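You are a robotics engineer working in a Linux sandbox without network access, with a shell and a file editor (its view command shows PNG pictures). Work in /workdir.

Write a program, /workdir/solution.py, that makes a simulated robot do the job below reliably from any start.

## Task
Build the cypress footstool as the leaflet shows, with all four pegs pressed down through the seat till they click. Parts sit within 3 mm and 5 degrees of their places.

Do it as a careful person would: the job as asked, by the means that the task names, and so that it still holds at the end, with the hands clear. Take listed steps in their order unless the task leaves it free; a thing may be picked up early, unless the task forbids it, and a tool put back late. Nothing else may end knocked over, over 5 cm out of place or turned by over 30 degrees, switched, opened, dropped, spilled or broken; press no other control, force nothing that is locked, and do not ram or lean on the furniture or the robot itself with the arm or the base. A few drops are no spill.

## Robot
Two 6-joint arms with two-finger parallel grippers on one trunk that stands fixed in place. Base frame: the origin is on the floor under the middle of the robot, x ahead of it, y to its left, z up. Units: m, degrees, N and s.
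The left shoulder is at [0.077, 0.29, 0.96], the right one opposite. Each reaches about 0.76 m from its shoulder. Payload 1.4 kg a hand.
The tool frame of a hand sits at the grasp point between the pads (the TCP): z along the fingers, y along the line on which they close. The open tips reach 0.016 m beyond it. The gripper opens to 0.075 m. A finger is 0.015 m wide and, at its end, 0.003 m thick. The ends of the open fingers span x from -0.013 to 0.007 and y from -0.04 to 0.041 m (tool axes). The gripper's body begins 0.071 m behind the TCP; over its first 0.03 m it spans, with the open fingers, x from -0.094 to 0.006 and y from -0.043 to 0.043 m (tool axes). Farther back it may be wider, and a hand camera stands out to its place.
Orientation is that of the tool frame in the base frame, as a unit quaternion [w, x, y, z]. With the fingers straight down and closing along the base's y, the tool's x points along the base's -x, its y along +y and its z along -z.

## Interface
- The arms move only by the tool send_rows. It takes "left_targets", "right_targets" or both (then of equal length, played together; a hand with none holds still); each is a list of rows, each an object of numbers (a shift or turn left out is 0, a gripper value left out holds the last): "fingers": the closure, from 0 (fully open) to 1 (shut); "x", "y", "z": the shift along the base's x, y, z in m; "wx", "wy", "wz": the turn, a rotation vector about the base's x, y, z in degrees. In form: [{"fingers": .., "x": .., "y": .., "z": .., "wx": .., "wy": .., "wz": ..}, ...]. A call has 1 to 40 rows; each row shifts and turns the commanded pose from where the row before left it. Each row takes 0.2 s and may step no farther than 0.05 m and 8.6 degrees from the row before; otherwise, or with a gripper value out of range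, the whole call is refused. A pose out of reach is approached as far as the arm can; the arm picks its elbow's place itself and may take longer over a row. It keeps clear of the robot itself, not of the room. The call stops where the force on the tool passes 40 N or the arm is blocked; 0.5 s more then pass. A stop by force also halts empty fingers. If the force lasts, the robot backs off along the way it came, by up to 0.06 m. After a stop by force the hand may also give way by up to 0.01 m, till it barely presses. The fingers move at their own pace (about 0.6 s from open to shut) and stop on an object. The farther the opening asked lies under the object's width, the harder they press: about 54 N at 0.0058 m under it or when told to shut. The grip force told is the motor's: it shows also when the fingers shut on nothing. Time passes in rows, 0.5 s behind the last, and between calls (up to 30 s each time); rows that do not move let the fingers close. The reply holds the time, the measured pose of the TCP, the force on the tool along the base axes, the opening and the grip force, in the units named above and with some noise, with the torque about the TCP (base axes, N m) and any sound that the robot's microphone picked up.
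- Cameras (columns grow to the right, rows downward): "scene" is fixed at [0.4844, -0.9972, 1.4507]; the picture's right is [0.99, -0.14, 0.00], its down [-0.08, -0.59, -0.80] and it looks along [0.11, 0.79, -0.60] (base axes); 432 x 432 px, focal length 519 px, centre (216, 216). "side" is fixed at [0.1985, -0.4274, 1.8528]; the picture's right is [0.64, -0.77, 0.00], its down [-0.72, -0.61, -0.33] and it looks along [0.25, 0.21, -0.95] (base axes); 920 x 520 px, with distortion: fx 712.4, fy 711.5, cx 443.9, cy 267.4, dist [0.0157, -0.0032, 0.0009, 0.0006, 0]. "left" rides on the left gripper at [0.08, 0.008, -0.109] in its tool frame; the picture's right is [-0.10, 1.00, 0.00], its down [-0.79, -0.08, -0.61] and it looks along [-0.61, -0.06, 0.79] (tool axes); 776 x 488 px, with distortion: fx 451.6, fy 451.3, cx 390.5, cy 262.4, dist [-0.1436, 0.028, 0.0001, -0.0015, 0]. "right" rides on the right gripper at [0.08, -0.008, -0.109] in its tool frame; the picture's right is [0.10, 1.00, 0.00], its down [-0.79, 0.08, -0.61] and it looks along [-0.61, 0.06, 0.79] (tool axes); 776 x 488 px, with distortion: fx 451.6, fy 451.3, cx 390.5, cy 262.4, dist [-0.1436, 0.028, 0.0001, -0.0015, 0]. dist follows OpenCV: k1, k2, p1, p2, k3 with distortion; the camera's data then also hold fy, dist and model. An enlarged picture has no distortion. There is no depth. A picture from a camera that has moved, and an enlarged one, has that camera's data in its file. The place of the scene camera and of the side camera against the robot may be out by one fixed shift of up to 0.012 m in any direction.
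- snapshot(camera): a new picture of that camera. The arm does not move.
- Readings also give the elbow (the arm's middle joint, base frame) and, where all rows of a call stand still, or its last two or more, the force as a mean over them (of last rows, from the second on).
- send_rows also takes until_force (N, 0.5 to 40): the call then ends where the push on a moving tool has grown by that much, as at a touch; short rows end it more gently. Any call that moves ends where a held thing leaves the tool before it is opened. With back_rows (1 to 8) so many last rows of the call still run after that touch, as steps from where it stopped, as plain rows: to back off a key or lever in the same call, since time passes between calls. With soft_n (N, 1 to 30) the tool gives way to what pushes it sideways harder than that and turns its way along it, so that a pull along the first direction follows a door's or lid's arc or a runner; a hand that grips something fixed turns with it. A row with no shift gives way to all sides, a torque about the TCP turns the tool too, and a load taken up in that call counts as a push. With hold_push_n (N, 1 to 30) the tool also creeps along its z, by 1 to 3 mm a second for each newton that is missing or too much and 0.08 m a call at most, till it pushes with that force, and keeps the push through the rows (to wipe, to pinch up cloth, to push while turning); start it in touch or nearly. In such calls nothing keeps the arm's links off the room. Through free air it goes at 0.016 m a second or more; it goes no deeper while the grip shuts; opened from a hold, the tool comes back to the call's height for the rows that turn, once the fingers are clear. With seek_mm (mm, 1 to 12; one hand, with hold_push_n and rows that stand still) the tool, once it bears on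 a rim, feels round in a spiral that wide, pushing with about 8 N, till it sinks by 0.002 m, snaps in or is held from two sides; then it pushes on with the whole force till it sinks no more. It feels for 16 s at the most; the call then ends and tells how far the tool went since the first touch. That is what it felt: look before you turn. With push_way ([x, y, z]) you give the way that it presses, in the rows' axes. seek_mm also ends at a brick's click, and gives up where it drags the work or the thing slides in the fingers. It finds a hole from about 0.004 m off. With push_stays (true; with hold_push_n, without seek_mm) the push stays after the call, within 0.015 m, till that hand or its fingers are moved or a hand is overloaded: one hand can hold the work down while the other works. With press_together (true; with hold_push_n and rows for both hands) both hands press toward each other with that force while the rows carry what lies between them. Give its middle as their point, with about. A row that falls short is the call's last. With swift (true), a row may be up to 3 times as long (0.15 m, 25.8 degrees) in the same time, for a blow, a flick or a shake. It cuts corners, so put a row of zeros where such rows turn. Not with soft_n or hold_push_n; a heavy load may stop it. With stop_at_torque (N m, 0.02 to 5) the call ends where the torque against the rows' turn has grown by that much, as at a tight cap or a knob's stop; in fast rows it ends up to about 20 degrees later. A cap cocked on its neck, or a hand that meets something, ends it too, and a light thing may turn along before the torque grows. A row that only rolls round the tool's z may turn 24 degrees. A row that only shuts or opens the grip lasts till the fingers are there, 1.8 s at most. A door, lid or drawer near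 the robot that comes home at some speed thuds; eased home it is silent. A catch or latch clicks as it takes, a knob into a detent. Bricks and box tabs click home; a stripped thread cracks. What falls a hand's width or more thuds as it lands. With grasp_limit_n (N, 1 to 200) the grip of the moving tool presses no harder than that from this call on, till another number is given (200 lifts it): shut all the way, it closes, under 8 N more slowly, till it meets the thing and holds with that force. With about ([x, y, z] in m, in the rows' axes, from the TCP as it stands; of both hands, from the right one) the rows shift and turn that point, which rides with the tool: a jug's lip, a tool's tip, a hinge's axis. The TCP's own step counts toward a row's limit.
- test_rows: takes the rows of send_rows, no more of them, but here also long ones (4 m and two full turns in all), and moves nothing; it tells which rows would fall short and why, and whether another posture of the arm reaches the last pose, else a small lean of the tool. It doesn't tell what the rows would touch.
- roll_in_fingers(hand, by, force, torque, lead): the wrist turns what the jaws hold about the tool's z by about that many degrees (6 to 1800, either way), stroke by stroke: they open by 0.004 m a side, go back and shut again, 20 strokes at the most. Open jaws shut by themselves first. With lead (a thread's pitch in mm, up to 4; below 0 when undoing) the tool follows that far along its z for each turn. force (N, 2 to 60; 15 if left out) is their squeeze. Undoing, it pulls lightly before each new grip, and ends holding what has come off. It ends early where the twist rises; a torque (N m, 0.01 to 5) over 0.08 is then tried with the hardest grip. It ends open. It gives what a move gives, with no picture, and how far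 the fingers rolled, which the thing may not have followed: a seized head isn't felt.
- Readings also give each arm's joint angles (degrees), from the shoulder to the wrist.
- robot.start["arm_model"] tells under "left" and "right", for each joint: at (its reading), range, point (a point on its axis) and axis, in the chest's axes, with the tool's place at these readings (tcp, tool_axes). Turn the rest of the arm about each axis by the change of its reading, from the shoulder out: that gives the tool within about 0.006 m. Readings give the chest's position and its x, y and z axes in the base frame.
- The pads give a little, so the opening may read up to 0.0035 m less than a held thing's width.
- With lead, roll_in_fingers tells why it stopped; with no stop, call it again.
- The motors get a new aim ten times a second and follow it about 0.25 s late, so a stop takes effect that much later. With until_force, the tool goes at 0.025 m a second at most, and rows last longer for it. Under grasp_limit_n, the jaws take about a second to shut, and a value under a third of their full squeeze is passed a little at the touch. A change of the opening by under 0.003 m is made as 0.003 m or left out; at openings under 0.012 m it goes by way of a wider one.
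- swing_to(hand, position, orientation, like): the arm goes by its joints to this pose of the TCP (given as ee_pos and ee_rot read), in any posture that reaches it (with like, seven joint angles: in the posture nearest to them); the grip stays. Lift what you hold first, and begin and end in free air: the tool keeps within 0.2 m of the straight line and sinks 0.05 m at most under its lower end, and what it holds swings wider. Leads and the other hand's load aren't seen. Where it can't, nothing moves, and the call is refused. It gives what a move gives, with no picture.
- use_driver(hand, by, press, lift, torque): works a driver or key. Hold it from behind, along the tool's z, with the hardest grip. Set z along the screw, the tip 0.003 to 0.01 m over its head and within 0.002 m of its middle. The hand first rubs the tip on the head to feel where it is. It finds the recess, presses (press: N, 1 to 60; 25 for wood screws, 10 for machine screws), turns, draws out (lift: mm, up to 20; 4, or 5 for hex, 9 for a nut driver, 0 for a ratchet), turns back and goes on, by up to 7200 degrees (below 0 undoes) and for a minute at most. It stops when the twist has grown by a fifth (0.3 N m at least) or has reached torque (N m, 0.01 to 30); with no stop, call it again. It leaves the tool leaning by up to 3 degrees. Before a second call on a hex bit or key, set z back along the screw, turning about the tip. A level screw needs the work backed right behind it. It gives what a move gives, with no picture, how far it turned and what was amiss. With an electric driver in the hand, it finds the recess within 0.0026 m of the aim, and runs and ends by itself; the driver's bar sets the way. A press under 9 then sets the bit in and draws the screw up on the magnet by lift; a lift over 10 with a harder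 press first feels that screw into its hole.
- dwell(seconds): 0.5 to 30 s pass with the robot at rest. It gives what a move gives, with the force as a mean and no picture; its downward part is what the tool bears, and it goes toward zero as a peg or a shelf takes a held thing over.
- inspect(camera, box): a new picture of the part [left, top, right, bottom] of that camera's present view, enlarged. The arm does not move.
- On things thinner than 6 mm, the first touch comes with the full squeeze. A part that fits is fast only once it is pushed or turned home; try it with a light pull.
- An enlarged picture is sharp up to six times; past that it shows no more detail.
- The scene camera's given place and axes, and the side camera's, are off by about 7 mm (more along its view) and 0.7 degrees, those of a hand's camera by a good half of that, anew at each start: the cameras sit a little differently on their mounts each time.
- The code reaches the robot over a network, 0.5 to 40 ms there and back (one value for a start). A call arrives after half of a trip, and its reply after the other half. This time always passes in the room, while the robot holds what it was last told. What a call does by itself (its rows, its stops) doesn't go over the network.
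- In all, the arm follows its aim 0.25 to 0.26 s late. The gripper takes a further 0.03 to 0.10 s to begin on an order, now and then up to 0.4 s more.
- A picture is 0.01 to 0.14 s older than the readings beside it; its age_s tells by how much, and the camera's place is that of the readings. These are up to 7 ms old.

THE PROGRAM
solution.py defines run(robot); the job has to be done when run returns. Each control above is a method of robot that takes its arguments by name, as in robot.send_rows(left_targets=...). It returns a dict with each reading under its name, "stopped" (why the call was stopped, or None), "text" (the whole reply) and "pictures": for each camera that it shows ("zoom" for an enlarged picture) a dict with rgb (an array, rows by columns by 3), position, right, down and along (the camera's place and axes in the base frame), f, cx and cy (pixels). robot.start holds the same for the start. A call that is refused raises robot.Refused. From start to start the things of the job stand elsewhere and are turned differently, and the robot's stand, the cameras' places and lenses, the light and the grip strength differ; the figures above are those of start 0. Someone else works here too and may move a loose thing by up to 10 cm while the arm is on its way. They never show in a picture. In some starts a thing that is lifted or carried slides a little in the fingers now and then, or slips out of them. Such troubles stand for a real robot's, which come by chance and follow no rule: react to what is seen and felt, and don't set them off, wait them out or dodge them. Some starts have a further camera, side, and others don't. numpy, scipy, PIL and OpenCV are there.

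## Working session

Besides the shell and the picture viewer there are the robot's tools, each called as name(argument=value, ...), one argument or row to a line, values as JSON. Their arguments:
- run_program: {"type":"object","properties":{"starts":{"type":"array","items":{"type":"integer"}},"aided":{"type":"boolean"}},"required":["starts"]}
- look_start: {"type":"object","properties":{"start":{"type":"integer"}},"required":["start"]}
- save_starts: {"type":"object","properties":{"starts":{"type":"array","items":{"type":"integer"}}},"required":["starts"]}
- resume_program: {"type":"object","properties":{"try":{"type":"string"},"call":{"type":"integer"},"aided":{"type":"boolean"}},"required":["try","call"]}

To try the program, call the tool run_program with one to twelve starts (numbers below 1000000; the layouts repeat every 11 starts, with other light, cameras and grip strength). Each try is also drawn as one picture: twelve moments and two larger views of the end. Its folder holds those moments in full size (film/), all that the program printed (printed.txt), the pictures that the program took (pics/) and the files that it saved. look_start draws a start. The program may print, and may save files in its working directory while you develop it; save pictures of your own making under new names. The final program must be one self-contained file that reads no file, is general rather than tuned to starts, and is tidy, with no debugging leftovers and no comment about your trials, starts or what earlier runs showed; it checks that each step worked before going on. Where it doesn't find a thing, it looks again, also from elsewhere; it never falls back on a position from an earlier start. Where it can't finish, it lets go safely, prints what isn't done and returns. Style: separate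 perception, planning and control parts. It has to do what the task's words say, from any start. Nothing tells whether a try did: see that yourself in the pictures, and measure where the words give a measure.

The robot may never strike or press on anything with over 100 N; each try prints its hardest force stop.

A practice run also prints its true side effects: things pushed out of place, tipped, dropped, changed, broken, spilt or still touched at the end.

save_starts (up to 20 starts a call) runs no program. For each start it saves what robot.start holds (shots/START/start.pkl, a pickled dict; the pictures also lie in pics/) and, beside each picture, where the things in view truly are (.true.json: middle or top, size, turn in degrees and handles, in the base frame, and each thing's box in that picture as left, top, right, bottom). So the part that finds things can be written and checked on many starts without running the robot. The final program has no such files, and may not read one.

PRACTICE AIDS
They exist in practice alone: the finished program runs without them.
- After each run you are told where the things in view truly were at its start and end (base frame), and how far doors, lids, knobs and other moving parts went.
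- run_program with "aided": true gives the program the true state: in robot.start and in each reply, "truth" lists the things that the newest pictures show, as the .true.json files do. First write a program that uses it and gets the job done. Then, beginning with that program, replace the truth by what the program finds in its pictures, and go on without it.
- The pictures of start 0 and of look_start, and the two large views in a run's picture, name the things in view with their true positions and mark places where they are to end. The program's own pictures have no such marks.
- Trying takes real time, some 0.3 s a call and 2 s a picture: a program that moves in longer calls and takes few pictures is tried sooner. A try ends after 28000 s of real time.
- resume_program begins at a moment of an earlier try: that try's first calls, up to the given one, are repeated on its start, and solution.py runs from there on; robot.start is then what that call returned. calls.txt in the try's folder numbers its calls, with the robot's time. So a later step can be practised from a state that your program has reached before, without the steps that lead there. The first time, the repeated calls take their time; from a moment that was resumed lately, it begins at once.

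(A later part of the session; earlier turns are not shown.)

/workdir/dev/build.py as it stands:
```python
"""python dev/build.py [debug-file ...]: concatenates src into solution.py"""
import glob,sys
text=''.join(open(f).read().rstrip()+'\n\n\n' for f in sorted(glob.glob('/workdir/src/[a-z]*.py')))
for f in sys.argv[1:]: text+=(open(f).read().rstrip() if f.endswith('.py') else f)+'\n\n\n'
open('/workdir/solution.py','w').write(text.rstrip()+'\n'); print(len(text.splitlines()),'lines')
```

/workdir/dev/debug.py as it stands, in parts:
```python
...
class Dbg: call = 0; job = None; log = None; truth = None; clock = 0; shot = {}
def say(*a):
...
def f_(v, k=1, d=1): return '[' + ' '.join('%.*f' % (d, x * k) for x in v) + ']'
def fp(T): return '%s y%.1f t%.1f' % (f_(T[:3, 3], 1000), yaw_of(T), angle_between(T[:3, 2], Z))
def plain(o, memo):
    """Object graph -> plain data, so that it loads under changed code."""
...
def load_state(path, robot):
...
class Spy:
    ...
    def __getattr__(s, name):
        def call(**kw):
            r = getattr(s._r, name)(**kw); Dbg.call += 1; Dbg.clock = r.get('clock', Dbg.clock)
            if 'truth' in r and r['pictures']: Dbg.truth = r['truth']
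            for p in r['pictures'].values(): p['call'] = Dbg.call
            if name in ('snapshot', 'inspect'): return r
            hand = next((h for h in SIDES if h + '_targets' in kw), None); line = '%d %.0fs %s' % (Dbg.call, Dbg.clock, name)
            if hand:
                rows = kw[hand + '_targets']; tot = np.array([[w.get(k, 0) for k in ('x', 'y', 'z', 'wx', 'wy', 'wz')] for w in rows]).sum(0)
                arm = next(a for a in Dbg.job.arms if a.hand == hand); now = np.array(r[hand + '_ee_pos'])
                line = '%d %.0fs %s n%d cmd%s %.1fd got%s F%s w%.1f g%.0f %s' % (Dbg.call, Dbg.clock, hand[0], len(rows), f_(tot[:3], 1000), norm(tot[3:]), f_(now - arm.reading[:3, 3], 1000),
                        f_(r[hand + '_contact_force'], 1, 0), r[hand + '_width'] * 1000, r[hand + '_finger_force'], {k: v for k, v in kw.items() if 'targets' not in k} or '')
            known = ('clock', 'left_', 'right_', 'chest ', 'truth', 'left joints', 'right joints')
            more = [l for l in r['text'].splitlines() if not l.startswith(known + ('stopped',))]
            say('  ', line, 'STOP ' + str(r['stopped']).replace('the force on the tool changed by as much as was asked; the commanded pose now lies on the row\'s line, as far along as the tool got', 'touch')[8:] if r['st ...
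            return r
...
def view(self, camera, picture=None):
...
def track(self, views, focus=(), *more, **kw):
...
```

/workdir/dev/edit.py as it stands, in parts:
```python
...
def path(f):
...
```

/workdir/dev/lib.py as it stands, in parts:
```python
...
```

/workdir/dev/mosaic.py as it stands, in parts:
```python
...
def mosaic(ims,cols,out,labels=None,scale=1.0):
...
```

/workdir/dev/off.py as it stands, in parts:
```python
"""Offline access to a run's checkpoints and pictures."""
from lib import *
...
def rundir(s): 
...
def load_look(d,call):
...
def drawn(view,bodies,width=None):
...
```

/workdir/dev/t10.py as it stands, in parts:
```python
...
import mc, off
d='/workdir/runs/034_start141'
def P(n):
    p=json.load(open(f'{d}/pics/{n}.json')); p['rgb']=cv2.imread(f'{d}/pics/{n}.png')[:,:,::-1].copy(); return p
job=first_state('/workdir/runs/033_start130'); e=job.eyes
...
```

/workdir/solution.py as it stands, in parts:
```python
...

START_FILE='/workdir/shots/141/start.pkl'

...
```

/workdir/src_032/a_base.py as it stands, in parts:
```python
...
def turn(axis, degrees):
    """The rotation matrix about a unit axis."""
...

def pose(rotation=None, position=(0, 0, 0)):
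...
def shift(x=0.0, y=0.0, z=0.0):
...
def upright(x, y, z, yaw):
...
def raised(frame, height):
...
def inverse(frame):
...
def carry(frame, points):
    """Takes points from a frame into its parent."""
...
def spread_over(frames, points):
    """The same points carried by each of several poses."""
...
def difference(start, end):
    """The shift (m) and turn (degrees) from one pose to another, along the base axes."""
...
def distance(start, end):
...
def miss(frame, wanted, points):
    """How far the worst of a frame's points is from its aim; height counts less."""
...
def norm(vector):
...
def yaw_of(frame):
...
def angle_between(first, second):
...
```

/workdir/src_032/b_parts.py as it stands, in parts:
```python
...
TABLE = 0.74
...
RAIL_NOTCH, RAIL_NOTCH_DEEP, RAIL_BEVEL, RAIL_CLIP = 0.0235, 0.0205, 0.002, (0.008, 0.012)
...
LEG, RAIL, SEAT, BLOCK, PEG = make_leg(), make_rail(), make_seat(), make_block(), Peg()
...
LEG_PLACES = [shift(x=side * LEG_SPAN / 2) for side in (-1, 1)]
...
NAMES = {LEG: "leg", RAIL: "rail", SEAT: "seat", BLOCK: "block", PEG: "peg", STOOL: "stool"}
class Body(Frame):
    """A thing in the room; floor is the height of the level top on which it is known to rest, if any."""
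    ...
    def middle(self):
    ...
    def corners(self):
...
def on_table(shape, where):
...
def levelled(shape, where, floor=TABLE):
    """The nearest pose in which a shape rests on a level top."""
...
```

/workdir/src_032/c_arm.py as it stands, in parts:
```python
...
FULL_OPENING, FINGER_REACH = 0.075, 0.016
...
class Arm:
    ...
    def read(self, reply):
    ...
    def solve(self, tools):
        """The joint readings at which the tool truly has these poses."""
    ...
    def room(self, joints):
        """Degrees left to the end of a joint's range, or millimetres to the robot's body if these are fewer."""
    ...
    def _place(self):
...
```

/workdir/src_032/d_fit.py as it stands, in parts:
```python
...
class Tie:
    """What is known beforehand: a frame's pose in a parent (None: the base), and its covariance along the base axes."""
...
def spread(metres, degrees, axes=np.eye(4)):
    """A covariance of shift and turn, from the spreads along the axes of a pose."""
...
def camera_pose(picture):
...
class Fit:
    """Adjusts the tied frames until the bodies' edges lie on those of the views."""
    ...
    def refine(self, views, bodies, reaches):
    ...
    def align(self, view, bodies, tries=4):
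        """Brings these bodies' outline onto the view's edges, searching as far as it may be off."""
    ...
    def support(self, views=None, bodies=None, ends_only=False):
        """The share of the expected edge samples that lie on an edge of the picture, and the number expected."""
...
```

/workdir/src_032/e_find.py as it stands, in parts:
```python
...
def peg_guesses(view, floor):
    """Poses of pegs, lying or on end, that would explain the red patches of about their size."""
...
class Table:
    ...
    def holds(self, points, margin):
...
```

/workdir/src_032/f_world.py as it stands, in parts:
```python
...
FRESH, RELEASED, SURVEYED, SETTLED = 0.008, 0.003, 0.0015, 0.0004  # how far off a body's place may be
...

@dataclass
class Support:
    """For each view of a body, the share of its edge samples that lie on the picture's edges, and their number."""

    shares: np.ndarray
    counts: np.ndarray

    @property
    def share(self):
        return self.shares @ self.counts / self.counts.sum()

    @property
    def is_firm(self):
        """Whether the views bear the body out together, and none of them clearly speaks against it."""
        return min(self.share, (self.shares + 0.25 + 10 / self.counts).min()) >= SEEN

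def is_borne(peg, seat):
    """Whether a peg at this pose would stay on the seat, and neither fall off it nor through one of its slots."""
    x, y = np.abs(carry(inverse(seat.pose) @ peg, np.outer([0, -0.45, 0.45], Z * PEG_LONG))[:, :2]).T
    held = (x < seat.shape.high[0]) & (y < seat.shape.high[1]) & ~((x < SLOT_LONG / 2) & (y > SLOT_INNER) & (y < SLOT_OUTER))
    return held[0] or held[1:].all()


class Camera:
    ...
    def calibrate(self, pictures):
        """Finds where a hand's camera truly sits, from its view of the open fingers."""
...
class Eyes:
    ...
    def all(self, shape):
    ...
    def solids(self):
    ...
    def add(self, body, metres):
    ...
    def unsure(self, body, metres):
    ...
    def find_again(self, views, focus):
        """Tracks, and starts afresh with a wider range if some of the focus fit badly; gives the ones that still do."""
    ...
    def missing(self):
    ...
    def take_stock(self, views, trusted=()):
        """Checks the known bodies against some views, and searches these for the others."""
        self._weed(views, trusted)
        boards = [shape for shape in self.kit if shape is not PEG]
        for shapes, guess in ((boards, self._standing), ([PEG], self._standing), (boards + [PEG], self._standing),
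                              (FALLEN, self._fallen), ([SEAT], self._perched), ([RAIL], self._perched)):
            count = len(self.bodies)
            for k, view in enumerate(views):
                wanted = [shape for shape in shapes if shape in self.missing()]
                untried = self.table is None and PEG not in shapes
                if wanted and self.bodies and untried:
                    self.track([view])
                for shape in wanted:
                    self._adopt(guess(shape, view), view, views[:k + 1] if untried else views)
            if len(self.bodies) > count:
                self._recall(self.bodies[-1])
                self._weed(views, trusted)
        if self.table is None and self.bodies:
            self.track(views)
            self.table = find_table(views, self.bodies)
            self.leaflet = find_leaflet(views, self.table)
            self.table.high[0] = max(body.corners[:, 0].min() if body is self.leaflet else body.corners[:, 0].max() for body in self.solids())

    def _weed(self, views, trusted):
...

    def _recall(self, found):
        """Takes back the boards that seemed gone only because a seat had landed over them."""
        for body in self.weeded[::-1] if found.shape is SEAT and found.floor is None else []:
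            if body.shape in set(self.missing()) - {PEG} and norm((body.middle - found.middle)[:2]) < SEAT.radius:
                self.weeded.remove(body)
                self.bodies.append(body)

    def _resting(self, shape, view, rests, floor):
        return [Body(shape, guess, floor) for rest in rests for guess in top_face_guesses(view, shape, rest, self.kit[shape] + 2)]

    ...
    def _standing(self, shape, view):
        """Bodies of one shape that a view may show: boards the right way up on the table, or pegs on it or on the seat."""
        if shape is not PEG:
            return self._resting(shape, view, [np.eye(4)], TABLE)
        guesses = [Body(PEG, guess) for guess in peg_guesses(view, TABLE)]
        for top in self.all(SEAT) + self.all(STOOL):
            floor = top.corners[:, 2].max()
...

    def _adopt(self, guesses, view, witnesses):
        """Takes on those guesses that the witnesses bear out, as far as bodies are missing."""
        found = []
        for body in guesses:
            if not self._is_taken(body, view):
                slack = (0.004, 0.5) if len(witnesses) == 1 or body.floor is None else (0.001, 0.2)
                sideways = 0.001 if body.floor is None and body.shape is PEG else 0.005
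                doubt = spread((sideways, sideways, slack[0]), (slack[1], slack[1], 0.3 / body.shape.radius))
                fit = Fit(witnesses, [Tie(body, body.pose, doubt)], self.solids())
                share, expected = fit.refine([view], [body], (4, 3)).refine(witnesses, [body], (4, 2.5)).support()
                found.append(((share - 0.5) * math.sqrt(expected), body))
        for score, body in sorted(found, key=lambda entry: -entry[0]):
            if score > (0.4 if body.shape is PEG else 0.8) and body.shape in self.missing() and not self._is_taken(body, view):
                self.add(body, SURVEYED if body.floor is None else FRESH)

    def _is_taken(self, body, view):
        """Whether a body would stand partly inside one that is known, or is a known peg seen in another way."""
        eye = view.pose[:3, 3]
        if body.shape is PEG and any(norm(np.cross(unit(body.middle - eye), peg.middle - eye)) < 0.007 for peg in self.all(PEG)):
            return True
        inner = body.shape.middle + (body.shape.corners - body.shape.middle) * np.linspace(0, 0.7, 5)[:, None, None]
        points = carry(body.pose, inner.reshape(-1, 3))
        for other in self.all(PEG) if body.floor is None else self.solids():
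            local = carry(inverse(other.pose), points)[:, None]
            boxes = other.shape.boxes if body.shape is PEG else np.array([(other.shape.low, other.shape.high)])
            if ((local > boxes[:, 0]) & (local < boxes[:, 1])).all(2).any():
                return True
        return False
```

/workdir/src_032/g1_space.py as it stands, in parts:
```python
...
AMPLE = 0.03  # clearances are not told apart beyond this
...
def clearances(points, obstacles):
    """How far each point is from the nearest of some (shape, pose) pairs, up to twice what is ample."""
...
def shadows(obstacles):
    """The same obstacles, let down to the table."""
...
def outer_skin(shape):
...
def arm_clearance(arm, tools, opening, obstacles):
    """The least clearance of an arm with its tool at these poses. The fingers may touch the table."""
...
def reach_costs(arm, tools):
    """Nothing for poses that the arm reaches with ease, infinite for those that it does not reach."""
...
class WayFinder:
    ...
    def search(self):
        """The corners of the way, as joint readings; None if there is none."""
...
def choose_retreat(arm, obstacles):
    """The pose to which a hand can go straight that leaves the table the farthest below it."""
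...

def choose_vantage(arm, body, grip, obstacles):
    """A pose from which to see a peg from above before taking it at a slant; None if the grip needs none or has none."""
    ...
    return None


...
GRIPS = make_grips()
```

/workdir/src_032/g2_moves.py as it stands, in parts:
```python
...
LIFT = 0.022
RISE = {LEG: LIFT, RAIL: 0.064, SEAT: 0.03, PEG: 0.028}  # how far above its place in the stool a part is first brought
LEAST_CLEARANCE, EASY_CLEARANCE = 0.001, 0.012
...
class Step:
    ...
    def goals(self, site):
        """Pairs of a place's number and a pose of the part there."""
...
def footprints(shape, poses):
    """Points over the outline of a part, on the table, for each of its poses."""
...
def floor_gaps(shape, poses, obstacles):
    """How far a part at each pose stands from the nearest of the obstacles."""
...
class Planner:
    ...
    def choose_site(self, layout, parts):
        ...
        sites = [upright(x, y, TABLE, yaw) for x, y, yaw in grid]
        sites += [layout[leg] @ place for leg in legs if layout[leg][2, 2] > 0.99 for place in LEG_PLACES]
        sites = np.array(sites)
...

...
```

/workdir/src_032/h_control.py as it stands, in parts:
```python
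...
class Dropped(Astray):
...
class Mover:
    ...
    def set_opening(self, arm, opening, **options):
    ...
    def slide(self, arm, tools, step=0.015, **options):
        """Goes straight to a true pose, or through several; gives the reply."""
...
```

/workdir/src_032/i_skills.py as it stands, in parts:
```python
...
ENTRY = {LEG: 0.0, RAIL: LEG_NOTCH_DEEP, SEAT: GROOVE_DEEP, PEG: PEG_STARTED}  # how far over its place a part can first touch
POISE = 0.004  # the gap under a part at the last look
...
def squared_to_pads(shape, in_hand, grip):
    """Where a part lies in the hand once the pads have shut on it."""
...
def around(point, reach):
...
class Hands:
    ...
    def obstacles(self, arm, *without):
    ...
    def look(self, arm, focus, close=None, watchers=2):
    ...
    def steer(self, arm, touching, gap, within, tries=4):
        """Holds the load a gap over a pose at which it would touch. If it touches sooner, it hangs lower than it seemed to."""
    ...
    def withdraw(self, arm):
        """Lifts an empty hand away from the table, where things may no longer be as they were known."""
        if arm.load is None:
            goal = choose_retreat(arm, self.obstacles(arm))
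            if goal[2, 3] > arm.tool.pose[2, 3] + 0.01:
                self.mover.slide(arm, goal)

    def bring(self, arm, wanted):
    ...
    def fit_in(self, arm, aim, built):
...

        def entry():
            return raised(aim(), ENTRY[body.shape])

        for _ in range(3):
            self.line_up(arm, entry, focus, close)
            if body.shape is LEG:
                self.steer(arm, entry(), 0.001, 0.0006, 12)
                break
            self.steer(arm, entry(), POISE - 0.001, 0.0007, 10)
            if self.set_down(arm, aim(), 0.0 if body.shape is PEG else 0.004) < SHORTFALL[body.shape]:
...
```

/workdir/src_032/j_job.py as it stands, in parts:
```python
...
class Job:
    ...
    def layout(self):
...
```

```bash
cd /workdir/dev; cat > t12.py <<'E'
from off import *
import re,collections
C=collections.Counter(); piv=[]
for d in sorted(glob.glob('/workdir/runs/0[23][0-9]_start*')):
    if not os.path.exists(d+'/log.txt') or int(d.split('/')[-1][:3]) not in (27,29,30,32,33,35): continue
    L=open(d+'/log.txt').read().splitlines()
    for i,l in enumerate(L):
        if re.match(r'(fit_in|put_down)',l):
            nx=next((x for x in L[i:i+8] if x.startswith(' look')),None)
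            if not nx or not re.search(r'[RSL]\*',nx): continue
            c=int(nx.split()[1])
            try: job,_=load_state(f'{d}/ck/look{c}.pkl',None)
            except Exception as x: continue
            for a in job.arms:
                if a.load is not None and a.load.shape is not PEG:
                    g=a.grip.tool; tip=carry(g,Z*FINGER_REACH); ax=1 if a.load.shape is LEG else 0
                    lean=round(angle_between(g[:3,2],-Z)); m=re.search(r'[RSL]\* [\d.]+/\d+!? d(\[[^\]]*\]) ([\d.]+)',nx)
                    C[NAMES[a.load.shape],round(abs(tip[ax])*1000)]+=1
                    if m and float(m.group(2))>2: piv.append((d.split('/')[-1],NAMES[a.load.shape],round(tip[ax]*1000),lean,m.group(1),m.group(2)))
print(sorted(C.items()))
for p in piv: print(*p)
E
python t12.py
```

```text
[(('leg', 0), 146), (('leg', 40), 1), (('rail', 0), 66), (('rail', 25), 7), (('rail', 50), 4), (('seat', 0), 69), (('seat', 12), 17), (('seat', 24), 2)]
027_start70 rail 25 40 [-1.9 -1.2 -5.2] 3.1
027_start71 rail 25 40 [0.4 -0.6 -4.4] 3.4
029_start94 rail 0 32 [5.0 -0.2 -15.8] 5.4
030_start106 seat -12 40 [-0.7 0.3 -8.8] 3.3
030_start109 leg 0 40 [-6.1 -1.3 -10.9] 2.7
032_start132 rail 50 12 [0.3 -6.6 -23.3] 2.1
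```

```bash
cd /workdir/dev; cp -r ../src ../src_034 2>/dev/null; cat > t13.py <<'E'
"""Rebuilds the state of 034:141 at the look with the swung rail."""
from off import *
d='/workdir/runs/034_start141'
def P(n):
    p=json.load(open(f'{d}/pics/{n}.json')); p['rgb']=cv2.imread(f'{d}/pics/{n}.png')[:,:,::-1].copy(); return p
class R: start=pickle.load(open('/workdir/shots/141/start.pkl','rb'))
job=Job(R); e=job.eyes; L,Rt=job.arms; nominal={a:e.on_hand[a].mount for a in job.arms}
def put(a,n,w):
    T=camera_pose(P(n))@inverse(nominal[a]); q=np.roll(Rotation.from_matrix(T[:3,:3]).as_quat(),1)
    a.read({a.hand+'_ee_rot':q,a.hand+'_ee_pos':T[:3,3],a.hand+'_width':w,a.hand+'_contact_force':[0,0,0]})
put(L,'164_left',0.075); put(Rt,'165_right',0.075)
for a,n in ((L,'164_left'),(Rt,'165_right')): e.on_hand[a].calibrate([P(n),R.start['pictures'][a.hand]])
views=[e.view(e.fixed[0],P('162_side')),e.view(e.fixed[1],P('163_scene')),e.view(e.on_hand[L],P('164_left')),e.view(e.on_hand[Rt],P('165_right'))]
e.take_stock(views)
for b in e.bodies: print(NAMES[b.shape],fp(b.pose))
rail,=e.all(RAIL)
for n in ('168_right','176_right'):
    put(Rt,n,0.05); e.unsure(rail,RELEASED); print(e.find_again([e.view(e.on_hand[Rt],P(n))],[rail]))
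print('tool in rail',fp(inverse(rail.pose)@Rt.tool.pose),f_(carry(inverse(rail.pose)@Rt.tool.pose,Z*FINGER_REACH),1000))
tool=raised(Rt.tool.pose,-0.005); g=min(GRIPS[RAIL],key=lambda g:min(miss(rail.pose@w@g.tool,tool,around(np.zeros(3),0.05)) for w in (np.eye(4),)))
print('grip',fp(g.tool),g.cost)
Rt.grip=g; Rt.load=rail; Rt.origin=rail.pose; Rt.in_hand=squared_to_pads(RAIL,inverse(tool)@rail.pose,g)
put(Rt,'184_right',0.017); put(L,'191_left',0.075)
pickle.dump(plain((job,None),{}),open('/workdir/mc/141p.pkl','wb'))
E
python t13.py
cat > t14.py <<'E'
from off import *
d='/workdir/runs/034_start141'
def P(n):
    p=json.load(open(f'{d}/pics/{n}.json')); p['rgb']=cv2.imread(f'{d}/pics/{n}.png')[:,:,::-1].copy(); return p
for deg in (0,10,-10,20,-20,30,-30,40,-40):
  for which in (1,2,3):
    job,_=load_state('/workdir/mc/141p.pkl',None); Dbg.job=job; e=job.eyes; L,A=job.arms; rail=A.load; held=A.in_hand
    views=[e.view(e.on_hand[A],P('184_right')),e.view(e.fixed[1],P('185_zoom')),e.view(e.fixed[0],P('186_zoom'))][:which]
    A.in_hand=pose(turn(Y,deg))@held; A._place(); e.unsure(rail,FRESH); t=time.time()
    s=e.track(views,[rail])[rail]; st,sp=difference(held,A.in_hand)
    print(deg,which,np.round(s.shares,2),s.counts.round(),s.is_firm,f_(st,1000),f_(sp),'%.1fs'%(time.time()-t))
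E
python t14.py
```

```text
seat [662.3 281.2 740.0] y143.0 t0.0
leg [481.4 -232.0 740.0] y105.2 t0.0
leg [435.5 -67.9 740.0] y105.3 t0.0
block [374.5 248.5 739.9] y90.1 t0.0
rail [495.3 -322.9 740.0] y7.1 t0.0
peg [424.5 282.0 746.0] y-101.3 t90.1
peg [403.9 31.3 746.0] y-162.5 t89.9
peg [505.0 178.7 746.0] y-141.1 t90.0
peg [322.5 104.3 746.0] y-72.2 t90.0
[]
[]
tool in rail [-0.5 0.4 37.2] y180.0 t179.7 [-0.6 0.4 21.2]
grip [0.0 0.0 34.5] y180.0 t180.0 0.0Traceback (most recent call last):
  File "/workdir/dev/t14.py", line 7, in <module>
    job,_=load_state('/workdir/mc/141p.pkl',None); Dbg.job=job; e=job.eyes; L,A=job.arms; rail=A.load; held=A.in_hand
          ~~~~~~~~~~^^^^^^^^^^^^^^^^^^^^^^^^^^^^^
  File "debug.py", line 44, in load_state
    job, extra = unplain(pickle.load(open(path, 'rb')), robot, {})
                         ~~~~~~~~~~~^^^^^^^^^^^^^^^^^^
AttributeError: Can't get attribute 'R' on <module '__main__' from '/workdir/dev/t14.py'>
```

```bash
cd /workdir/dev; sed -i "s/^pickle.dump(plain/job.robot=e.robot=job.hands.mover.robot=None\npickle.dump(plain/" t13.py; python t13.py >/dev/null; python t14.py
```

```text
0 1 [0.98] [41.] True [-1.8 -0.1 23.3] [-0.1 -3.7 0.1] 0.5s
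0 2 [0.98 0.89] [ 41. 106.] True [-2.1 0.1 23.5] [-0.2 -3.5 0.0] 0.8s
0 3 [0.98 0.89 0.97] [ 41. 106.  49.] True [-1.2 -0.0 23.6] [-0.1 -3.4 0.0] 1.3s
10 1 [0.98] [43.] True [4.6 -0.0 24.1] [-0.0 -3.4 0.0] 0.6s
10 2 [0.98 0.89] [ 43. 106.] True [-0.2 0.1 24.0] [-0.1 -3.4 0.0] 0.9s
10 3 [0.98 0.89 0.97] [ 43. 106.  50.] True [0.3 -0.0 24.0] [-0.0 -3.3 0.0] 1.3s
-10 1 [0.95] [41.] True [-7.4 -0.1 22.7] [-0.1 -4.1 0.1] 0.4s
-10 2 [0.95 0.9 ] [ 41. 105.] True [-3.9 0.2 23.4] [-0.3 -3.7 0.0] 0.7s
-10 3 [0.95 0.9  0.97] [ 41. 105.  49.] True [-2.6 0.0 23.5] [-0.1 -3.6 0.0] 0.8s
20 1 [0.55] [36.] False [12.0 -0.0 2.6] [-0.1 12.9 -0.0] 0.4s
20 2 [0.55 0.1 ] [ 36. 101.] False [12.1 -0.0 2.7] [-0.1 13.2 -0.0] 0.8s
20 3 [0.55 0.1  0.55] [ 36. 101.  54.] False [11.2 0.0 2.4] [-0.2 12.4 0.0] 1.6s
-20 1 [0.8] [35.] True [-14.3 -0.1 19.5] [-0.1 -6.9 0.2] 0.5s
-20 2 [0.8  0.92] [ 35. 105.] True [-6.4 0.3 23.6] [-0.4 -4.0 -0.0] 0.8s
-20 3 [0.8  0.92 0.97] [ 35. 105.  49.] True [-4.7 0.1 23.9] [-0.1 -4.0 -0.0] 1.2s
30 1 [0.47] [35.] False [16.0 -0.0 -4.1] [-0.1 17.1 -0.0] 0.4s
30 2 [0.47 0.11] [35. 88.] False [16.0 -0.0 -4.1] [-0.1 17.2 -0.0] 0.7s
30 3 [0.47 0.11 0.33] [35. 88. 65.] False [16.1 -0.0 -4.1] [-0.1 17.2 -0.0] 1.3s
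-30 1 [0.64] [28.] True [-17.1 -0.0 -1.9] [-0.2 -25.3 0.1] 0.4s
-30 2 [0.64 0.7 ] [ 28. 106.] True [-8.8 0.4 22.9] [-0.6 -4.9 0.1] 0.8s
-30 3 [0.64 0.7  0.97] [ 28. 106.  49.] True [-7.1 0.1 23.9] [-0.2 -4.2 0.0] 1.1s
40 1 [0.6] [35.] True [31.9 -0.0 3.7] [-0.1 45.9 -0.1] 0.5s
40 2 [0.6  0.17] [35. 56.] False [31.9 -0.0 3.6] [-0.1 45.9 -0.1] 0.9s
40 3 [0.6  0.17 0.21] [35. 56.  9.] False [31.9 -0.0 3.7] [-0.1 45.9 -0.1] 1.5s
-40 1 [0.57] [28.] True [-19.5 -0.0 -9.7] [-0.1 -34.4 0.1] 0.6s
-40 2 [0.57 0.25] [28. 61.] False [-19.5 -0.0 -9.7] [-0.1 -34.9 0.1] 1.1s
-40 3 [0.57 0.25 0.47] [28. 61. 30.] False [-16.8 0.1 -7.9] [-0.5 -34.3 0.1] 1.8s
```

```bash
cd /workdir; dev/ed <<'E'
sub('g2','RISE = {LEG: LIFT, RAIL: 0.064, SEAT: 0.03, PEG: 0.028}  # how far above its place in the stool a part is first brought',
 'RISE = {LEG: LIFT, RAIL: 0.082, SEAT: 0.03, PEG: 0.028}  # how far over its place a part is brought: clear even if it slides in the fingers')
sub('i_','''        def entry():
            return raised(aim(), ENTRY[body.shape])

        for _ in range(3):
''','''        def entry():
            return raised(aim(), ENTRY[body.shape])

        if body.shape is RAIL:
            self.steer(arm, raised(entry(), RAIL_NOTCH_DEEP), 2 * POISE, 0.002)
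            self.eyes.unsure(body, SURVEYED)
            self.look(arm, focus, close)
        for _ in range(3):
''')
sub('i_','''        """Lifts an empty hand away from the table, where things may no longer be as they were known."""
        if arm.load is None:
            goal = choose_retreat(arm, self.obstacles(arm))
            if goal[2, 3] > arm.tool.pose[2, 3] + 0.01:
                self.mover.slide(arm, goal)
''','''        """Lifts a hand away from the things, which may no longer be as they were known."""
        goal = (choose_retreat if arm.load is None else choose_lift)(arm, self.obstacles(arm))
        if goal[2, 3] > arm.tool.pose[2, 3] + 0.01:
            self.mover.slide(arm, goal)
''')
sub('g1','''def choose_vantage(''','''def choose_lift(arm, obstacles):
    """The pose straight over a hand at which its load is well above what lies under it, as far as the arm gets there."""
    tools = np.array([raised(arm.tool.pose, height) for height in np.linspace(0, 0.06, 5)])
    tools = tools[:max(np.cumprod(arm.room(arm.solve(tools)) > 0).sum(), 1)]
    points = spread_over(tools @ arm.in_hand, outer_skin(arm.load.shape))
    is_over = clearances(np.c_[points[0, :, :2], np.full(points.shape[1], TABLE + 0.01)], shadows(obstacles)).min() < 0.005
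    return tools[np.minimum(clearances(points, obstacles).min(1), AMPLE).argmax() * is_over]


def choose_vantage(''')
sub('f_','''        guesses = [Body(PEG, guess) for guess in peg_guesses(view, TABLE)]
''','''        edge = 0.0 if self.table is None else self.table.low[0] - 0.04
        guesses = [Body(PEG, guess) for guess in peg_guesses(view, TABLE) if guess[0, 3] > edge]
''')
sub('f_','''                found.append(((share - 0.5) * math.sqrt(expected), body))
''','''                found.append(((share - 0.5) * math.sqrt(expected), body))
                if self.table is not None and body.shape is not PEG and body.floor == TABLE and share < 0.8:
                    found += self._propped(body, [view, *(other for other in witnesses if other is not view)], max(share + 0.1, 0.65))
''')
sub('f_','''    def _is_taken(self, body, view):''','''    def _propped(self, level, views, least):
        """A board's score and pose with one side resting on something, if the views bear that out to at least this share."""
        body = Body(level.shape, raised(level.pose, 0.006), None)
        fit = Fit(views, [Tie(body, body.pose, spread((0.006, 0.006, 0.008), (6, 6, 3)))], self.solids())
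        for view in views:
            fit.align(view, [body])
        share, expected = fit.refine(views, [body], (4, 2.5)).support()
        print('  propped',NAMES[body.shape],fp(level.pose),'%.2f -> %.2f/%d'%(least,share,expected),fp(body.pose),'low %.1f'%(1000*(body.corners[:, 2].min() - TABLE)),'tilt %.1f'%distance(body.pose,levelled(body.shape,body.pose))[1]) # DEBUG
        rests = abs(body.corners[:, 2].min() - TABLE) < 0.006
        return [((share - 0.5) * math.sqrt(expected), body)] * bool(share > least and rests)

    def _is_taken(self, body, view):''')
E
cd dev; cat > t15.py <<'E'
"""Survey afresh at a look: python t15.py RUN:START call [views]"""
from off import *
d=rundir(sys.argv[1]); ims=[]
for c in sys.argv[2].split(','):
  for use in sys.argv[3:] or ['iclr']:
    job,views,focus,more,kw=load_look(d,int(c)); e=job.eyes
    views=[v for v in views if (v.camera.name[0] if v.camera.arm else v.camera.name[1]) in use]
    for b in [b for b in e.bodies if b.shape in (LEG,SEAT,RAIL) and b.floor==TABLE and (b.shape is not LEG or b.pose[2,2]<0.9)]: e.bodies.remove(b)
    t=time.time(); e.take_stock(views); t=time.time()-t; sup=e.track(views)
    print(c,use,'%.0fs'%t,[NAMES[m] for m in e.missing()])
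    for b in e.bodies:
        if b.shape is not PEG: print('   ',NAMES[b.shape],fp(b.pose),f_(b.middle,1000),b.floor,b in sup and '%.2f'%sup[b].share)
    ims+=[cv2.resize(drawn(v,e.bodies),None,fx=700/v.rgb.shape[1],fy=700/v.rgb.shape[1]) for v in views[:1]]
mosaic(ims,2,'/workdir/view/m1.png',range(len(ims)))
E
OMP_NUM_THREADS=1 python t15.py 37:141 233 iclr clr
```

```text
Traceback (most recent call last):
  File "/workdir/dev/t15.py", line 9, in <module>
    t=time.time(); e.take_stock(views); t=time.time()-t; sup=e.track(views)
                   ~~~~~~~~~~~~^^^^^^^
  File "/workdir/src/f_world.py", line 249, in take_stock
    self._adopt(guess(shape, view), view, views[:k + 1] if untried else views)
    ~~~~~~~~~~~^^^^^^^^^^^^^^^^^^^^^^^^^^^^^^^^^^^^^^^^^^^^^^^^^^^^^^^^^^^^^^^
  File "/workdir/src/f_world.py", line 307, in _adopt
    found += self._propped(body, [view, *(other for other in witnesses if other is not view)], max(share + 0.1, 0.65))
             ~~~~~~~~~~~~~^^^^^^^^^^^^^^^^^^^^^^^^^^^^^^^^^^^^^^^^^^^^^^^^^^^^^^^^^^^^^^^^^^^^^^^^^^^^^^^^^^^^^^^^^^^^
  File "/workdir/src/f_world.py", line 319, in _propped
    print('  propped',NAMES[body.shape],fp(level.pose),'%.2f -> %.2f/%d'%(least,share,expected),fp(body.pose),'low %.1f'%(1000*(body.corners[:, 2].min() - TABLE)),'tilt %.1f'%distance(body.pose,levelled(body.shape,body.pose))[1]) # DEBUG
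                                        ^^
NameError: name 'fp' is not defined. Did you mean: 'np'?
```

```bash
cd /workdir; sed -i "s/fp(level.pose)/level.middle.round(3)/; s/,fp(body.pose),'low/,body.middle.round(3),'low/" src/f_world.py; cd dev; OMP_NUM_THREADS=1 python t15.py 37:141 233 iclr clr
```

```text
  propped seat [0.695 0.256 0.75 ] 0.65 -> 0.44/346 [0.695 0.256 0.75 ] low -0.8 tilt 0.1
  propped seat [0.625 0.308 0.751] 0.65 -> 0.38/361 [0.625 0.308 0.751] low -0.5 tilt 0.1
  propped leg [ 0.467 -0.193  0.806] 0.65 -> 0.18/265 [ 0.47  -0.199  0.811] low 3.8 tilt 2.5
  propped leg [ 0.404 -0.225  0.806] 0.65 -> 0.16/266 [ 0.405 -0.231  0.803] low -4.2 tilt 1.3
  propped rail [0.297 0.162 0.764] 0.65 -> 0.26/208 [0.291 0.161 0.784] low 17.5 tilt 12.5
  propped leg [0.405 0.293 0.805] 0.65 -> 0.21/202 [0.4   0.282 0.801] low -8.3 tilt 2.7
  propped leg [0.403 0.318 0.807] 0.65 -> 0.21/248 [0.401 0.32  0.808] low 0.8 tilt 1.5
  propped leg [ 0.505 -0.129  0.806] 0.65 -> 0.13/262 [ 0.504 -0.128  0.806] low -1.7 tilt 3.2
  propped leg [0.654 0.403 0.806] 0.65 -> 0.19/236 [0.648 0.388 0.81 ] low 2.6 tilt 6.8
  propped leg [0.311 0.36  0.806] 0.65 -> 0.23/351 [0.302 0.363 0.816] low 8.9 tilt 3.1
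  propped leg [0.268 0.376 0.806] 0.65 -> 0.27/323 [0.253 0.373 0.854] low 42.8 tilt 4.2
  propped leg [0.311 0.282 0.806] 0.65 -> 0.17/301 [0.305 0.277 0.808] low 1.2 tilt 4.0
  propped leg [0.267 0.351 0.807] 0.65 -> 0.19/348 [0.257 0.335 0.828] low 18.9 tilt 2.6
  propped leg [0.226 0.087 0.806] 0.65 -> 0.28/257 [0.228 0.075 0.81 ] low -2.7 tilt 6.1
  propped leg [0.226 0.076 0.806] 0.65 -> 0.21/269 [0.249 0.065 0.812] low -0.7 tilt 5.8
  propped leg [ 0.253 -0.12   0.807] 0.65 -> 0.24/276 [ 0.245 -0.114  0.83 ] low 22.1 tilt 1.2
  propped leg [ 0.257 -0.035  0.805] 0.65 -> 0.25/239 [ 0.253 -0.034  0.806] low 0.3 tilt 0.3
  propped leg [ 0.468 -0.193  0.806] 0.65 -> 0.17/234 [ 0.473 -0.199  0.796] low -11.3 tilt 4.0
  propped leg [ 0.404 -0.225  0.806] 0.65 -> 0.17/249 [ 0.417 -0.223  0.799] low -11.7 tilt 4.4
  propped leg [0.405 0.293 0.805] 0.65 -> 0.19/206 [0.402 0.284 0.801] low -10.7 tilt 5.4
  propped leg [0.403 0.318 0.807] 0.65 -> 0.20/248 [0.401 0.32  0.808] low 0.8 tilt 1.4
  propped leg [ 0.505 -0.129  0.806] 0.65 -> 0.14/256 [ 0.505 -0.126  0.807] low 0.8 tilt 1.6
  propped leg [0.654 0.403 0.805] 0.65 -> 0.19/224 [0.647 0.388 0.807] low -2.0 tilt 7.6
  propped leg [0.31  0.359 0.807] 0.65 -> 0.23/351 [0.301 0.363 0.815] low 8.6 tilt 3.1
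  propped leg [0.265 0.381 0.805] 0.65 -> 0.24/306 [0.252 0.381 0.854] low 40.7 tilt 6.3
  propped leg [0.311 0.282 0.806] 0.65 -> 0.17/300 [0.303 0.285 0.814] low 4.0 tilt 4.6
  propped leg [0.314 0.425 0.806] 0.65 -> 0.21/291 [0.304 0.435 0.811] low 0.8 tilt 4.7
  propped leg [ 0.253 -0.121  0.807] 0.65 -> 0.23/278 [ 0.245 -0.12   0.825] low 17.7 tilt 1.6
  propped leg [0.222 0.087 0.806] 0.65 -> 0.28/286 [0.226 0.074 0.81 ] low -2.2 tilt 6.1
  propped leg [0.221 0.035 0.805] 0.65 -> 0.26/275 [0.224 0.034 0.814] low 3.2 tilt 4.0
  propped leg [ 0.257 -0.036  0.805] 0.65 -> 0.26/246 [ 0.253 -0.035  0.807] low 0.7 tilt 0.1
  propped leg [0.412 0.026 0.752] 0.65 -> 0.92/201 [0.411 0.026 0.759] low -0.2 tilt 6.7
  propped leg [ 0.49  -0.345  0.751] 0.76 -> 0.64/257 [ 0.49  -0.345  0.751] low -0.8 tilt 0.5
  propped leg [0.412 0.026 0.752] 0.65 -> 0.73/180 [0.41  0.026 0.759] low 0.1 tilt 6.7
  propped leg [ 0.47  -0.191  0.806] 0.65 -> 0.24/194 [ 0.482 -0.212  0.815] low 3.5 tilt 3.1
  propped leg [ 0.471 -0.191  0.806] 0.65 -> 0.18/215 [ 0.475 -0.198  0.81 ] low -0.5 tilt 4.1
  propped leg [ 0.403 -0.225  0.807] 0.65 -> 0.19/211 [ 0.405 -0.23   0.815] low 6.6 tilt 8.5
  propped leg [ 0.401 -0.225  0.806] 0.65 -> 0.20/229 [ 0.401 -0.226  0.799] low -8.8 tilt 1.8
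233 iclr 28s ['peg']
    block [374.5 247.8 740.0] y90.3 t0.0 [374.5 247.8 750.0] 0.74 0.90
    seat [661.9 280.7 740.0] y143.1 t0.0 [661.9 280.7 751.0] 0.74 0.91
    rail [456.1 -242.8 740.0] y26.5 t0.0 [456.1 -242.8 762.3] 0.74 0.93
    leg [440.4 -299.7 751.0] y-33.7 t90.0 [488.8 -344.5 751.0] 0.74 0.93
    leg [426.8 -37.9 750.8] y104.8 t83.1 [410.5 25.6 758.7] None 0.92
  propped seat [0.695 0.255 0.75 ] 0.65 -> 0.51/293 [0.681 0.266 0.75 ] low -0.7 tilt 0.1
  propped seat [0.625 0.308 0.751] 0.65 -> 0.47/294 [0.633 0.302 0.751] low -3.1 tilt 1.6
  propped leg [0.406 0.293 0.805] 0.65 -> 0.19/180 [0.401 0.282 0.801] low -8.5 tilt 3.3
  propped leg [0.403 0.318 0.807] 0.65 -> 0.17/203 [0.402 0.319 0.801] low -6.6 tilt 1.5
  propped leg [ 0.504 -0.13   0.806] 0.65 -> 0.14/216 [ 0.503 -0.128  0.806] low -1.0 tilt 2.4
  propped leg [0.655 0.403 0.806] 0.65 -> 0.18/207 [0.647 0.392 0.824] low 15.9 tilt 5.2
  propped rail [ 0.424 -0.572  0.762] 0.65 -> 0.05/39 [ 0.426 -0.571  0.767] low 3.6 tilt 0.7
  propped leg [0.31  0.359 0.807] 0.65 -> 0.23/315 [0.302 0.363 0.815] low 8.3 tilt 3.2
  propped leg [0.268 0.376 0.806] 0.65 -> 0.26/282 [0.253 0.374 0.852] low 40.4 tilt 5.0
  propped leg [0.311 0.282 0.806] 0.65 -> 0.17/268 [0.305 0.277 0.808] low 0.7 tilt 4.0
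  propped leg [0.268 0.35  0.806] 0.65 -> 0.20/303 [0.257 0.343 0.831] low 22.2 tilt 2.2
  propped leg [0.226 0.089 0.805] 0.65 -> 0.32/221 [0.229 0.082 0.804] low -7.3 tilt 4.8
  propped leg [0.227 0.076 0.806] 0.65 -> 0.20/234 [0.249 0.067 0.812] low -1.1 tilt 6.1
  propped leg [ 0.254 -0.119  0.806] 0.65 -> 0.23/237 [ 0.245 -0.122  0.825] low 19.0 tilt 1.2
  propped leg [ 0.257 -0.036  0.805] 0.65 -> 0.25/191 [ 0.254 -0.033  0.806] low -0.5 tilt 0.4
  propped leg [0.405 0.293 0.805] 0.65 -> 0.20/178 [0.399 0.279 0.791] low -21.7 tilt 6.0
  propped leg [0.403 0.318 0.807] 0.65 -> 0.16/206 [0.402 0.319 0.801] low -6.2 tilt 1.3
  propped leg [ 0.504 -0.129  0.806] 0.65 -> 0.15/225 [ 0.504 -0.125  0.808] low 1.5 tilt 1.7
  propped leg [0.654 0.403 0.805] 0.65 -> 0.21/198 [0.647 0.391 0.81 ] low 2.4 tilt 6.0
  propped leg [0.31  0.357 0.808] 0.65 -> 0.23/316 [0.302 0.363 0.815] low 8.1 tilt 3.1
  propped leg [0.265 0.382 0.806] 0.65 -> 0.27/283 [0.253 0.374 0.851] low 40.3 tilt 4.4
  propped leg [0.311 0.283 0.806] 0.65 -> 0.17/255 [0.304 0.279 0.81 ] low -0.8 tilt 5.5
  propped leg [0.314 0.425 0.806] 0.65 -> 0.23/263 [0.304 0.435 0.812] low 1.1 tilt 4.6
  propped leg [ 0.253 -0.12   0.806] 0.65 -> 0.25/237 [ 0.245 -0.114  0.83 ] low 22.6 tilt 1.0
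  propped leg [0.223 0.087 0.806] 0.65 -> 0.31/218 [0.229 0.081 0.804] low -7.3 tilt 4.8
  propped leg [0.221 0.035 0.805] 0.65 -> 0.25/221 [0.223 0.034 0.816] low 7.5 tilt 2.8
  propped leg [ 0.257 -0.036  0.805] 0.65 -> 0.27/207 [ 0.253 -0.034  0.807] low 0.4 tilt 0.3
  propped leg [0.408 0.022 0.752] 0.65 -> 0.92/171 [0.411 0.026 0.759] low -0.2 tilt 6.8
  propped leg [ 0.49  -0.345  0.751] 0.77 -> 0.65/209 [ 0.49  -0.345  0.751] low -1.2 tilt 0.6
  propped leg [0.41  0.02  0.752] 0.65 -> 0.74/155 [0.41  0.027 0.759] low 0.1 tilt 6.8
  propped leg [ 0.44  -0.158  0.807] 0.65 -> 0.15/199 [ 0.444 -0.166  0.8  ] low -11.5 tilt 4.9
  propped leg [ 0.44  -0.161  0.807] 0.65 -> 0.17/199 [ 0.451 -0.159  0.802] low -7.3 tilt 1.2
  propped leg [ 0.506 -0.127  0.807] 0.65 -> 0.15/188 [ 0.505 -0.127  0.805] low -3.1 tilt 2.4
  propped leg [ 0.505 -0.127  0.807] 0.65 -> 0.14/197 [ 0.505 -0.129  0.802] low -6.6 tilt 2.8
233 clr 23s ['peg']
    block [374.5 248.1 740.0] y90.2 t0.0 [374.5 248.1 750.0] 0.74 0.89
    seat [662.0 280.7 740.0] y143.1 t0.0 [662.0 280.7 751.0] 0.74 0.89
    rail [456.1 -242.6 740.0] y26.5 t0.0 [456.1 -242.6 762.3] 0.74 0.91
    leg [440.5 -299.5 751.0] y-29.5 t90.0 [488.9 -344.3 751.0] 0.74 0.93
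    leg [426.8 -37.5 750.8] y104.8 t83.1 [410.5 26.0 758.7] None 0.92
```

```bash
cd /workdir; dev/ed <<'E'
cut('f_','    def _adopt(self, guesses, view, witnesses):','    def _is_taken(self, body, view):','''    def _adopt(self, guesses, view, witnesses):
        """Takes on those guesses that the witnesses bear out, as far as bodies are missing."""
        found = []
        for body in guesses:
            if not self._is_taken(body, view):
                slack = (0.004, 0.5) if len(witnesses) == 1 or body.floor is None else (0.001, 0.2)
                sideways = 0.001 if body.floor is None and body.shape is PEG else 0.005
                doubt = spread((sideways, sideways, slack[0]), (slack[1], slack[1], 0.3 / body.shape.radius))
                fit = Fit(witnesses, [Tie(body, body.pose, doubt)], self.solids())
                found.append(Find(body, *fit.refine([view], [body], (4, 3)).refine(witnesses, [body], (4, 2.5)).support()))
        for find in sorted(found, key=lambda find: -find.score):
            shape = find.body.shape
            if shape in self.missing() and not self._is_taken(find.body, view):
                if self.table is not None and shape is not PEG and find.body.floor == TABLE and 0.3 < find.share < 0.8:
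                    find = self._propped(find, sorted(witnesses, key=lambda witness: witness is not view))
                if find.score > (0.4 if shape is PEG else 0.8):
                    self.add(find.body, SURVEYED if find.body.floor is None else FRESH)

    def _propped(self, level, views):
        """The same board with one side resting on something, if that fits the views clearly better than lying level."""
        body = Body(level.body.shape, raised(level.body.pose, 0.006), None)
        fit = Fit(views, [Tie(body, body.pose, spread((0.006, 0.006, 0.008), (6, 6, 3)))], self.solids())
        for view in views:
            fit.align(view, [body])
        tilted = Find(body, *fit.refine(views, [body], (4, 2.5)).support())
        rests = abs(body.corners[:, 2].min() - TABLE) < 0.006
        return tilted if rests and tilted.share > max(level.share + 0.1, 0.65) else level

''')
sub('f_','''def is_borne(peg, seat):''','''@dataclass
class Find:
    """A body that may be there, with the share of its edge samples that the pictures bear out, and their number."""

    body: Body
    share: float
    count: float

    @property
    def score(self):
        return (self.share - 0.5) * math.sqrt(self.count)


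def is_borne(peg, seat):''')
sub('f_','''                self._recall(self.bodies[-1])
                self._weed(views, trusted)
''','''                if self.bodies[-1].shape is SEAT and not on_table(SEAT, self.bodies[-1].pose):
                    self._recall(self.bodies[-1], boards)
                self._weed(views, trusted)
        for body in [body for body in self.bodies if body.shape is not PEG and body.floor is None and on_table(body.shape, body.pose)]:
            self._recall(body, [PEG])
            self._weed(views, trusted)
''')
cut('f_','    def _recall(self, found):','    def _resting(','''    def _recall(self, board, shapes):
        """Takes back the bodies of these shapes that seemed gone only because a board had landed over them."""
        for body in self.weeded[::-1]:
            if body.shape in set(self.missing()) & set(shapes) and norm((body.middle - board.middle)[:2]) < board.shape.radius:
                self.weeded.remove(body)
                self.bodies.append(body)

''')
sub('g2','if layout[leg][2, 2] > 0.99 for place in LEG_PLACES]','if layout[leg][2, 2] > 0.9999 for place in LEG_PLACES]')
E
sed -n 240,262p src/f_world.py; grep -n "def cut" -A8 dev/ed
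cat > dev/scen.py <<'E'
# ---- staged drops, for testing the recovery; never part of the final program
def claim():
    for k in range(200):
        try: os.close(os.open('/tmp/scen_%s_%d' % (SCEN_TAG, k), os.O_CREAT | os.O_EXCL)); return k
        except FileExistsError: pass
_bring = Hands.bring
def staged(self, arm, wanted):
    if not hasattr(Dbg, 'kind'): k = claim(); Dbg.kind = SCEN[k % len(SCEN)]; Dbg.R = np.random.default_rng(k + int(time.time()) % 1000); Dbg.done = False
    name, onto = Dbg.kind.split('/'); body, R = arm.load, Dbg.R; s = Dbg.job.progress
    if Dbg.done or NAMES[body.shape] != name or (onto == 'stool' and norm((wanted - s.site)[:2, 3]) > 0.02): return _bring(self, arm, wanted)
    others = [b for b in self.eyes.bodies if b is not body]; goals = []
    targets = [b for b in others if (b.shape is PEG if onto in ('peg', 'flat') else b.shape in (BLOCK, RAIL, SEAT) and b.floor == TABLE)]
    for _ in range(3000):
        if onto == 'stool':
            goal = shift(*turn(Z, R.uniform(0, 360))[:, 0] * R.uniform(*((0.04, 0.12) if body.shape is SEAT else (0.01, 0.06)))) @ wanted @ pose(turn(Z, R.normal() * 15)); cost = 0
        else:
            t = targets[R.integers(len(targets))]; goal = upright(0, 0, 0, yaw_of(body.pose) + R.normal() * 40)
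            spot = R.uniform(-1, 1, 3) * body.shape.high * [1, 1, 0] * (0.85 if onto == 'peg' else 1.1)
            if onto == 'flat': way = R.choice([-1, 1]); spot = spot + X * way * 0.07
            goal = shift(*t.middle[:2], t.corners[:, 2].max() + 0.016 * (onto != 'flat')) @ goal @ shift(*-spot)
            if floor_gaps(body.shape, [goal @ shift(z=TABLE - goal[2, 3])], [(b.shape, b.pose) for b in others if b is not t and b.shape is not PEG])[0] < (0.02 if onto != 'flat' else 0.05): continue
            if not self.eyes.table.holds(footprints(body.shape, [goal]), 0.0 if onto != 'flat' else 0.04)[0]: continue
            if onto == 'flat': goal = goal @ pose(turn(Y, way * 18))
            cost = norm((goal - body.pose)[:2, 3])
        tool = goal @ inverse(arm.in_hand)
        if np.isfinite(reach_costs(arm, np.array([tool, raised(tool, 0.03)]))).all() and arm_clearance(arm, [tool], arm.grip.opening, self.obstacles(arm)) > 0.01:
            goals.append((cost, goal))
            if len(goals) > (12 if onto != 'stool' else 0): break
    if not goals: say('SCEN', Dbg.kind, 'not here'); return _bring(self, arm, wanted)
    goal = min(goals, key=lambda g: g[0])[1]; Dbg.done = True
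    say('SCEN', Dbg.kind, fp(goal)); print('SCEN', Dbg.kind)
    _bring(self, arm, goal); arm.load = None
    self.mover.set_opening(arm, arm.grip.opening); self.mover.set_opening(arm, arm.grip.opening)
    Dbg.until = {'seat': 4, 'rail': 3, 'leg': 2}[name]
    raise Dropped(body)
Hands.bring = staged
_step2 = Job.step
def step2(self):
    if self.progress and not self.unsettled and len(self.progress.built) >= getattr(Dbg, 'until', 4): raise SystemExit
    return _step2(self)
Job.step = step2
E
cd dev; OMP_NUM_THREADS=1 python t15.py 37:141 233 iclr
```

```text
    def misplaced(self, views, trusted=()):
        """The bodies that are not where the views should show them."""
        loose = [body for body in self.bodies if body not in trusted]
        supports = self.track(views, loose) if self.bodies else {}
        return [body for body in loose if body in supports and supports[body].share < 0.45 and supports[body].counts.sum() > 8]

    def missing(self):
        return [shape for shape, count in self.kit.items() for _ in range(count - len(self.all(shape)))]

    def take_stock(self, views, trusted=()):
        """Checks the known bodies against some views, and searches these for the others."""
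        self._weed(views, trusted)
        boards = [shape for shape in self.kit if shape is not PEG]
        for shapes, guess in ((boards, self._standing), ([PEG], self._standing), (boards + [PEG], self._standing),
                              (FALLEN, self._fallen), ([SEAT], self._perched), ([RAIL], self._perched)):
            count = len(self.bodies)
            for k, view in enumerate(views):
                wanted = [shape for shape in shapes if shape in self.missing()]
                untried = self.table is None and PEG not in shapes
                if wanted and self.bodies and untried:
                    self.track([view])
                for shape in wanted:
                    self._adopt(guess(shape, view), view, views[:k + 1] if untried else views)
233 iclr 16s ['peg']
    block [374.5 247.8 740.0] y90.3 t0.0 [374.5 247.8 750.0] 0.74 0.90
    seat [661.9 280.7 740.0] y143.1 t0.0 [661.9 280.7 751.0] 0.74 0.91
    rail [456.1 -242.8 740.0] y26.5 t0.0 [456.1 -242.8 762.3] 0.74 0.93
    leg [440.3 -299.7 751.0] y-33.5 t90.0 [488.8 -344.5 751.0] 0.74 0.93
    leg [426.8 -37.9 750.8] y104.8 t83.1 [410.5 25.6 758.7] None 0.92
```

```bash
cd /workdir; python dev/build.py dev/debug.py dev/scen.py LAST_TROUBLE=5 LAST_CALL=600 SCEN_TAG=1 "SCEN='seat/peg rail/peg seat/board leg/flat seat/stool rail/stool seat/peg rail/board seat/peg leg/flat seat/stool rail/peg'.split()"; python -m py_compile solution.py
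```

```text
3364 lines
```

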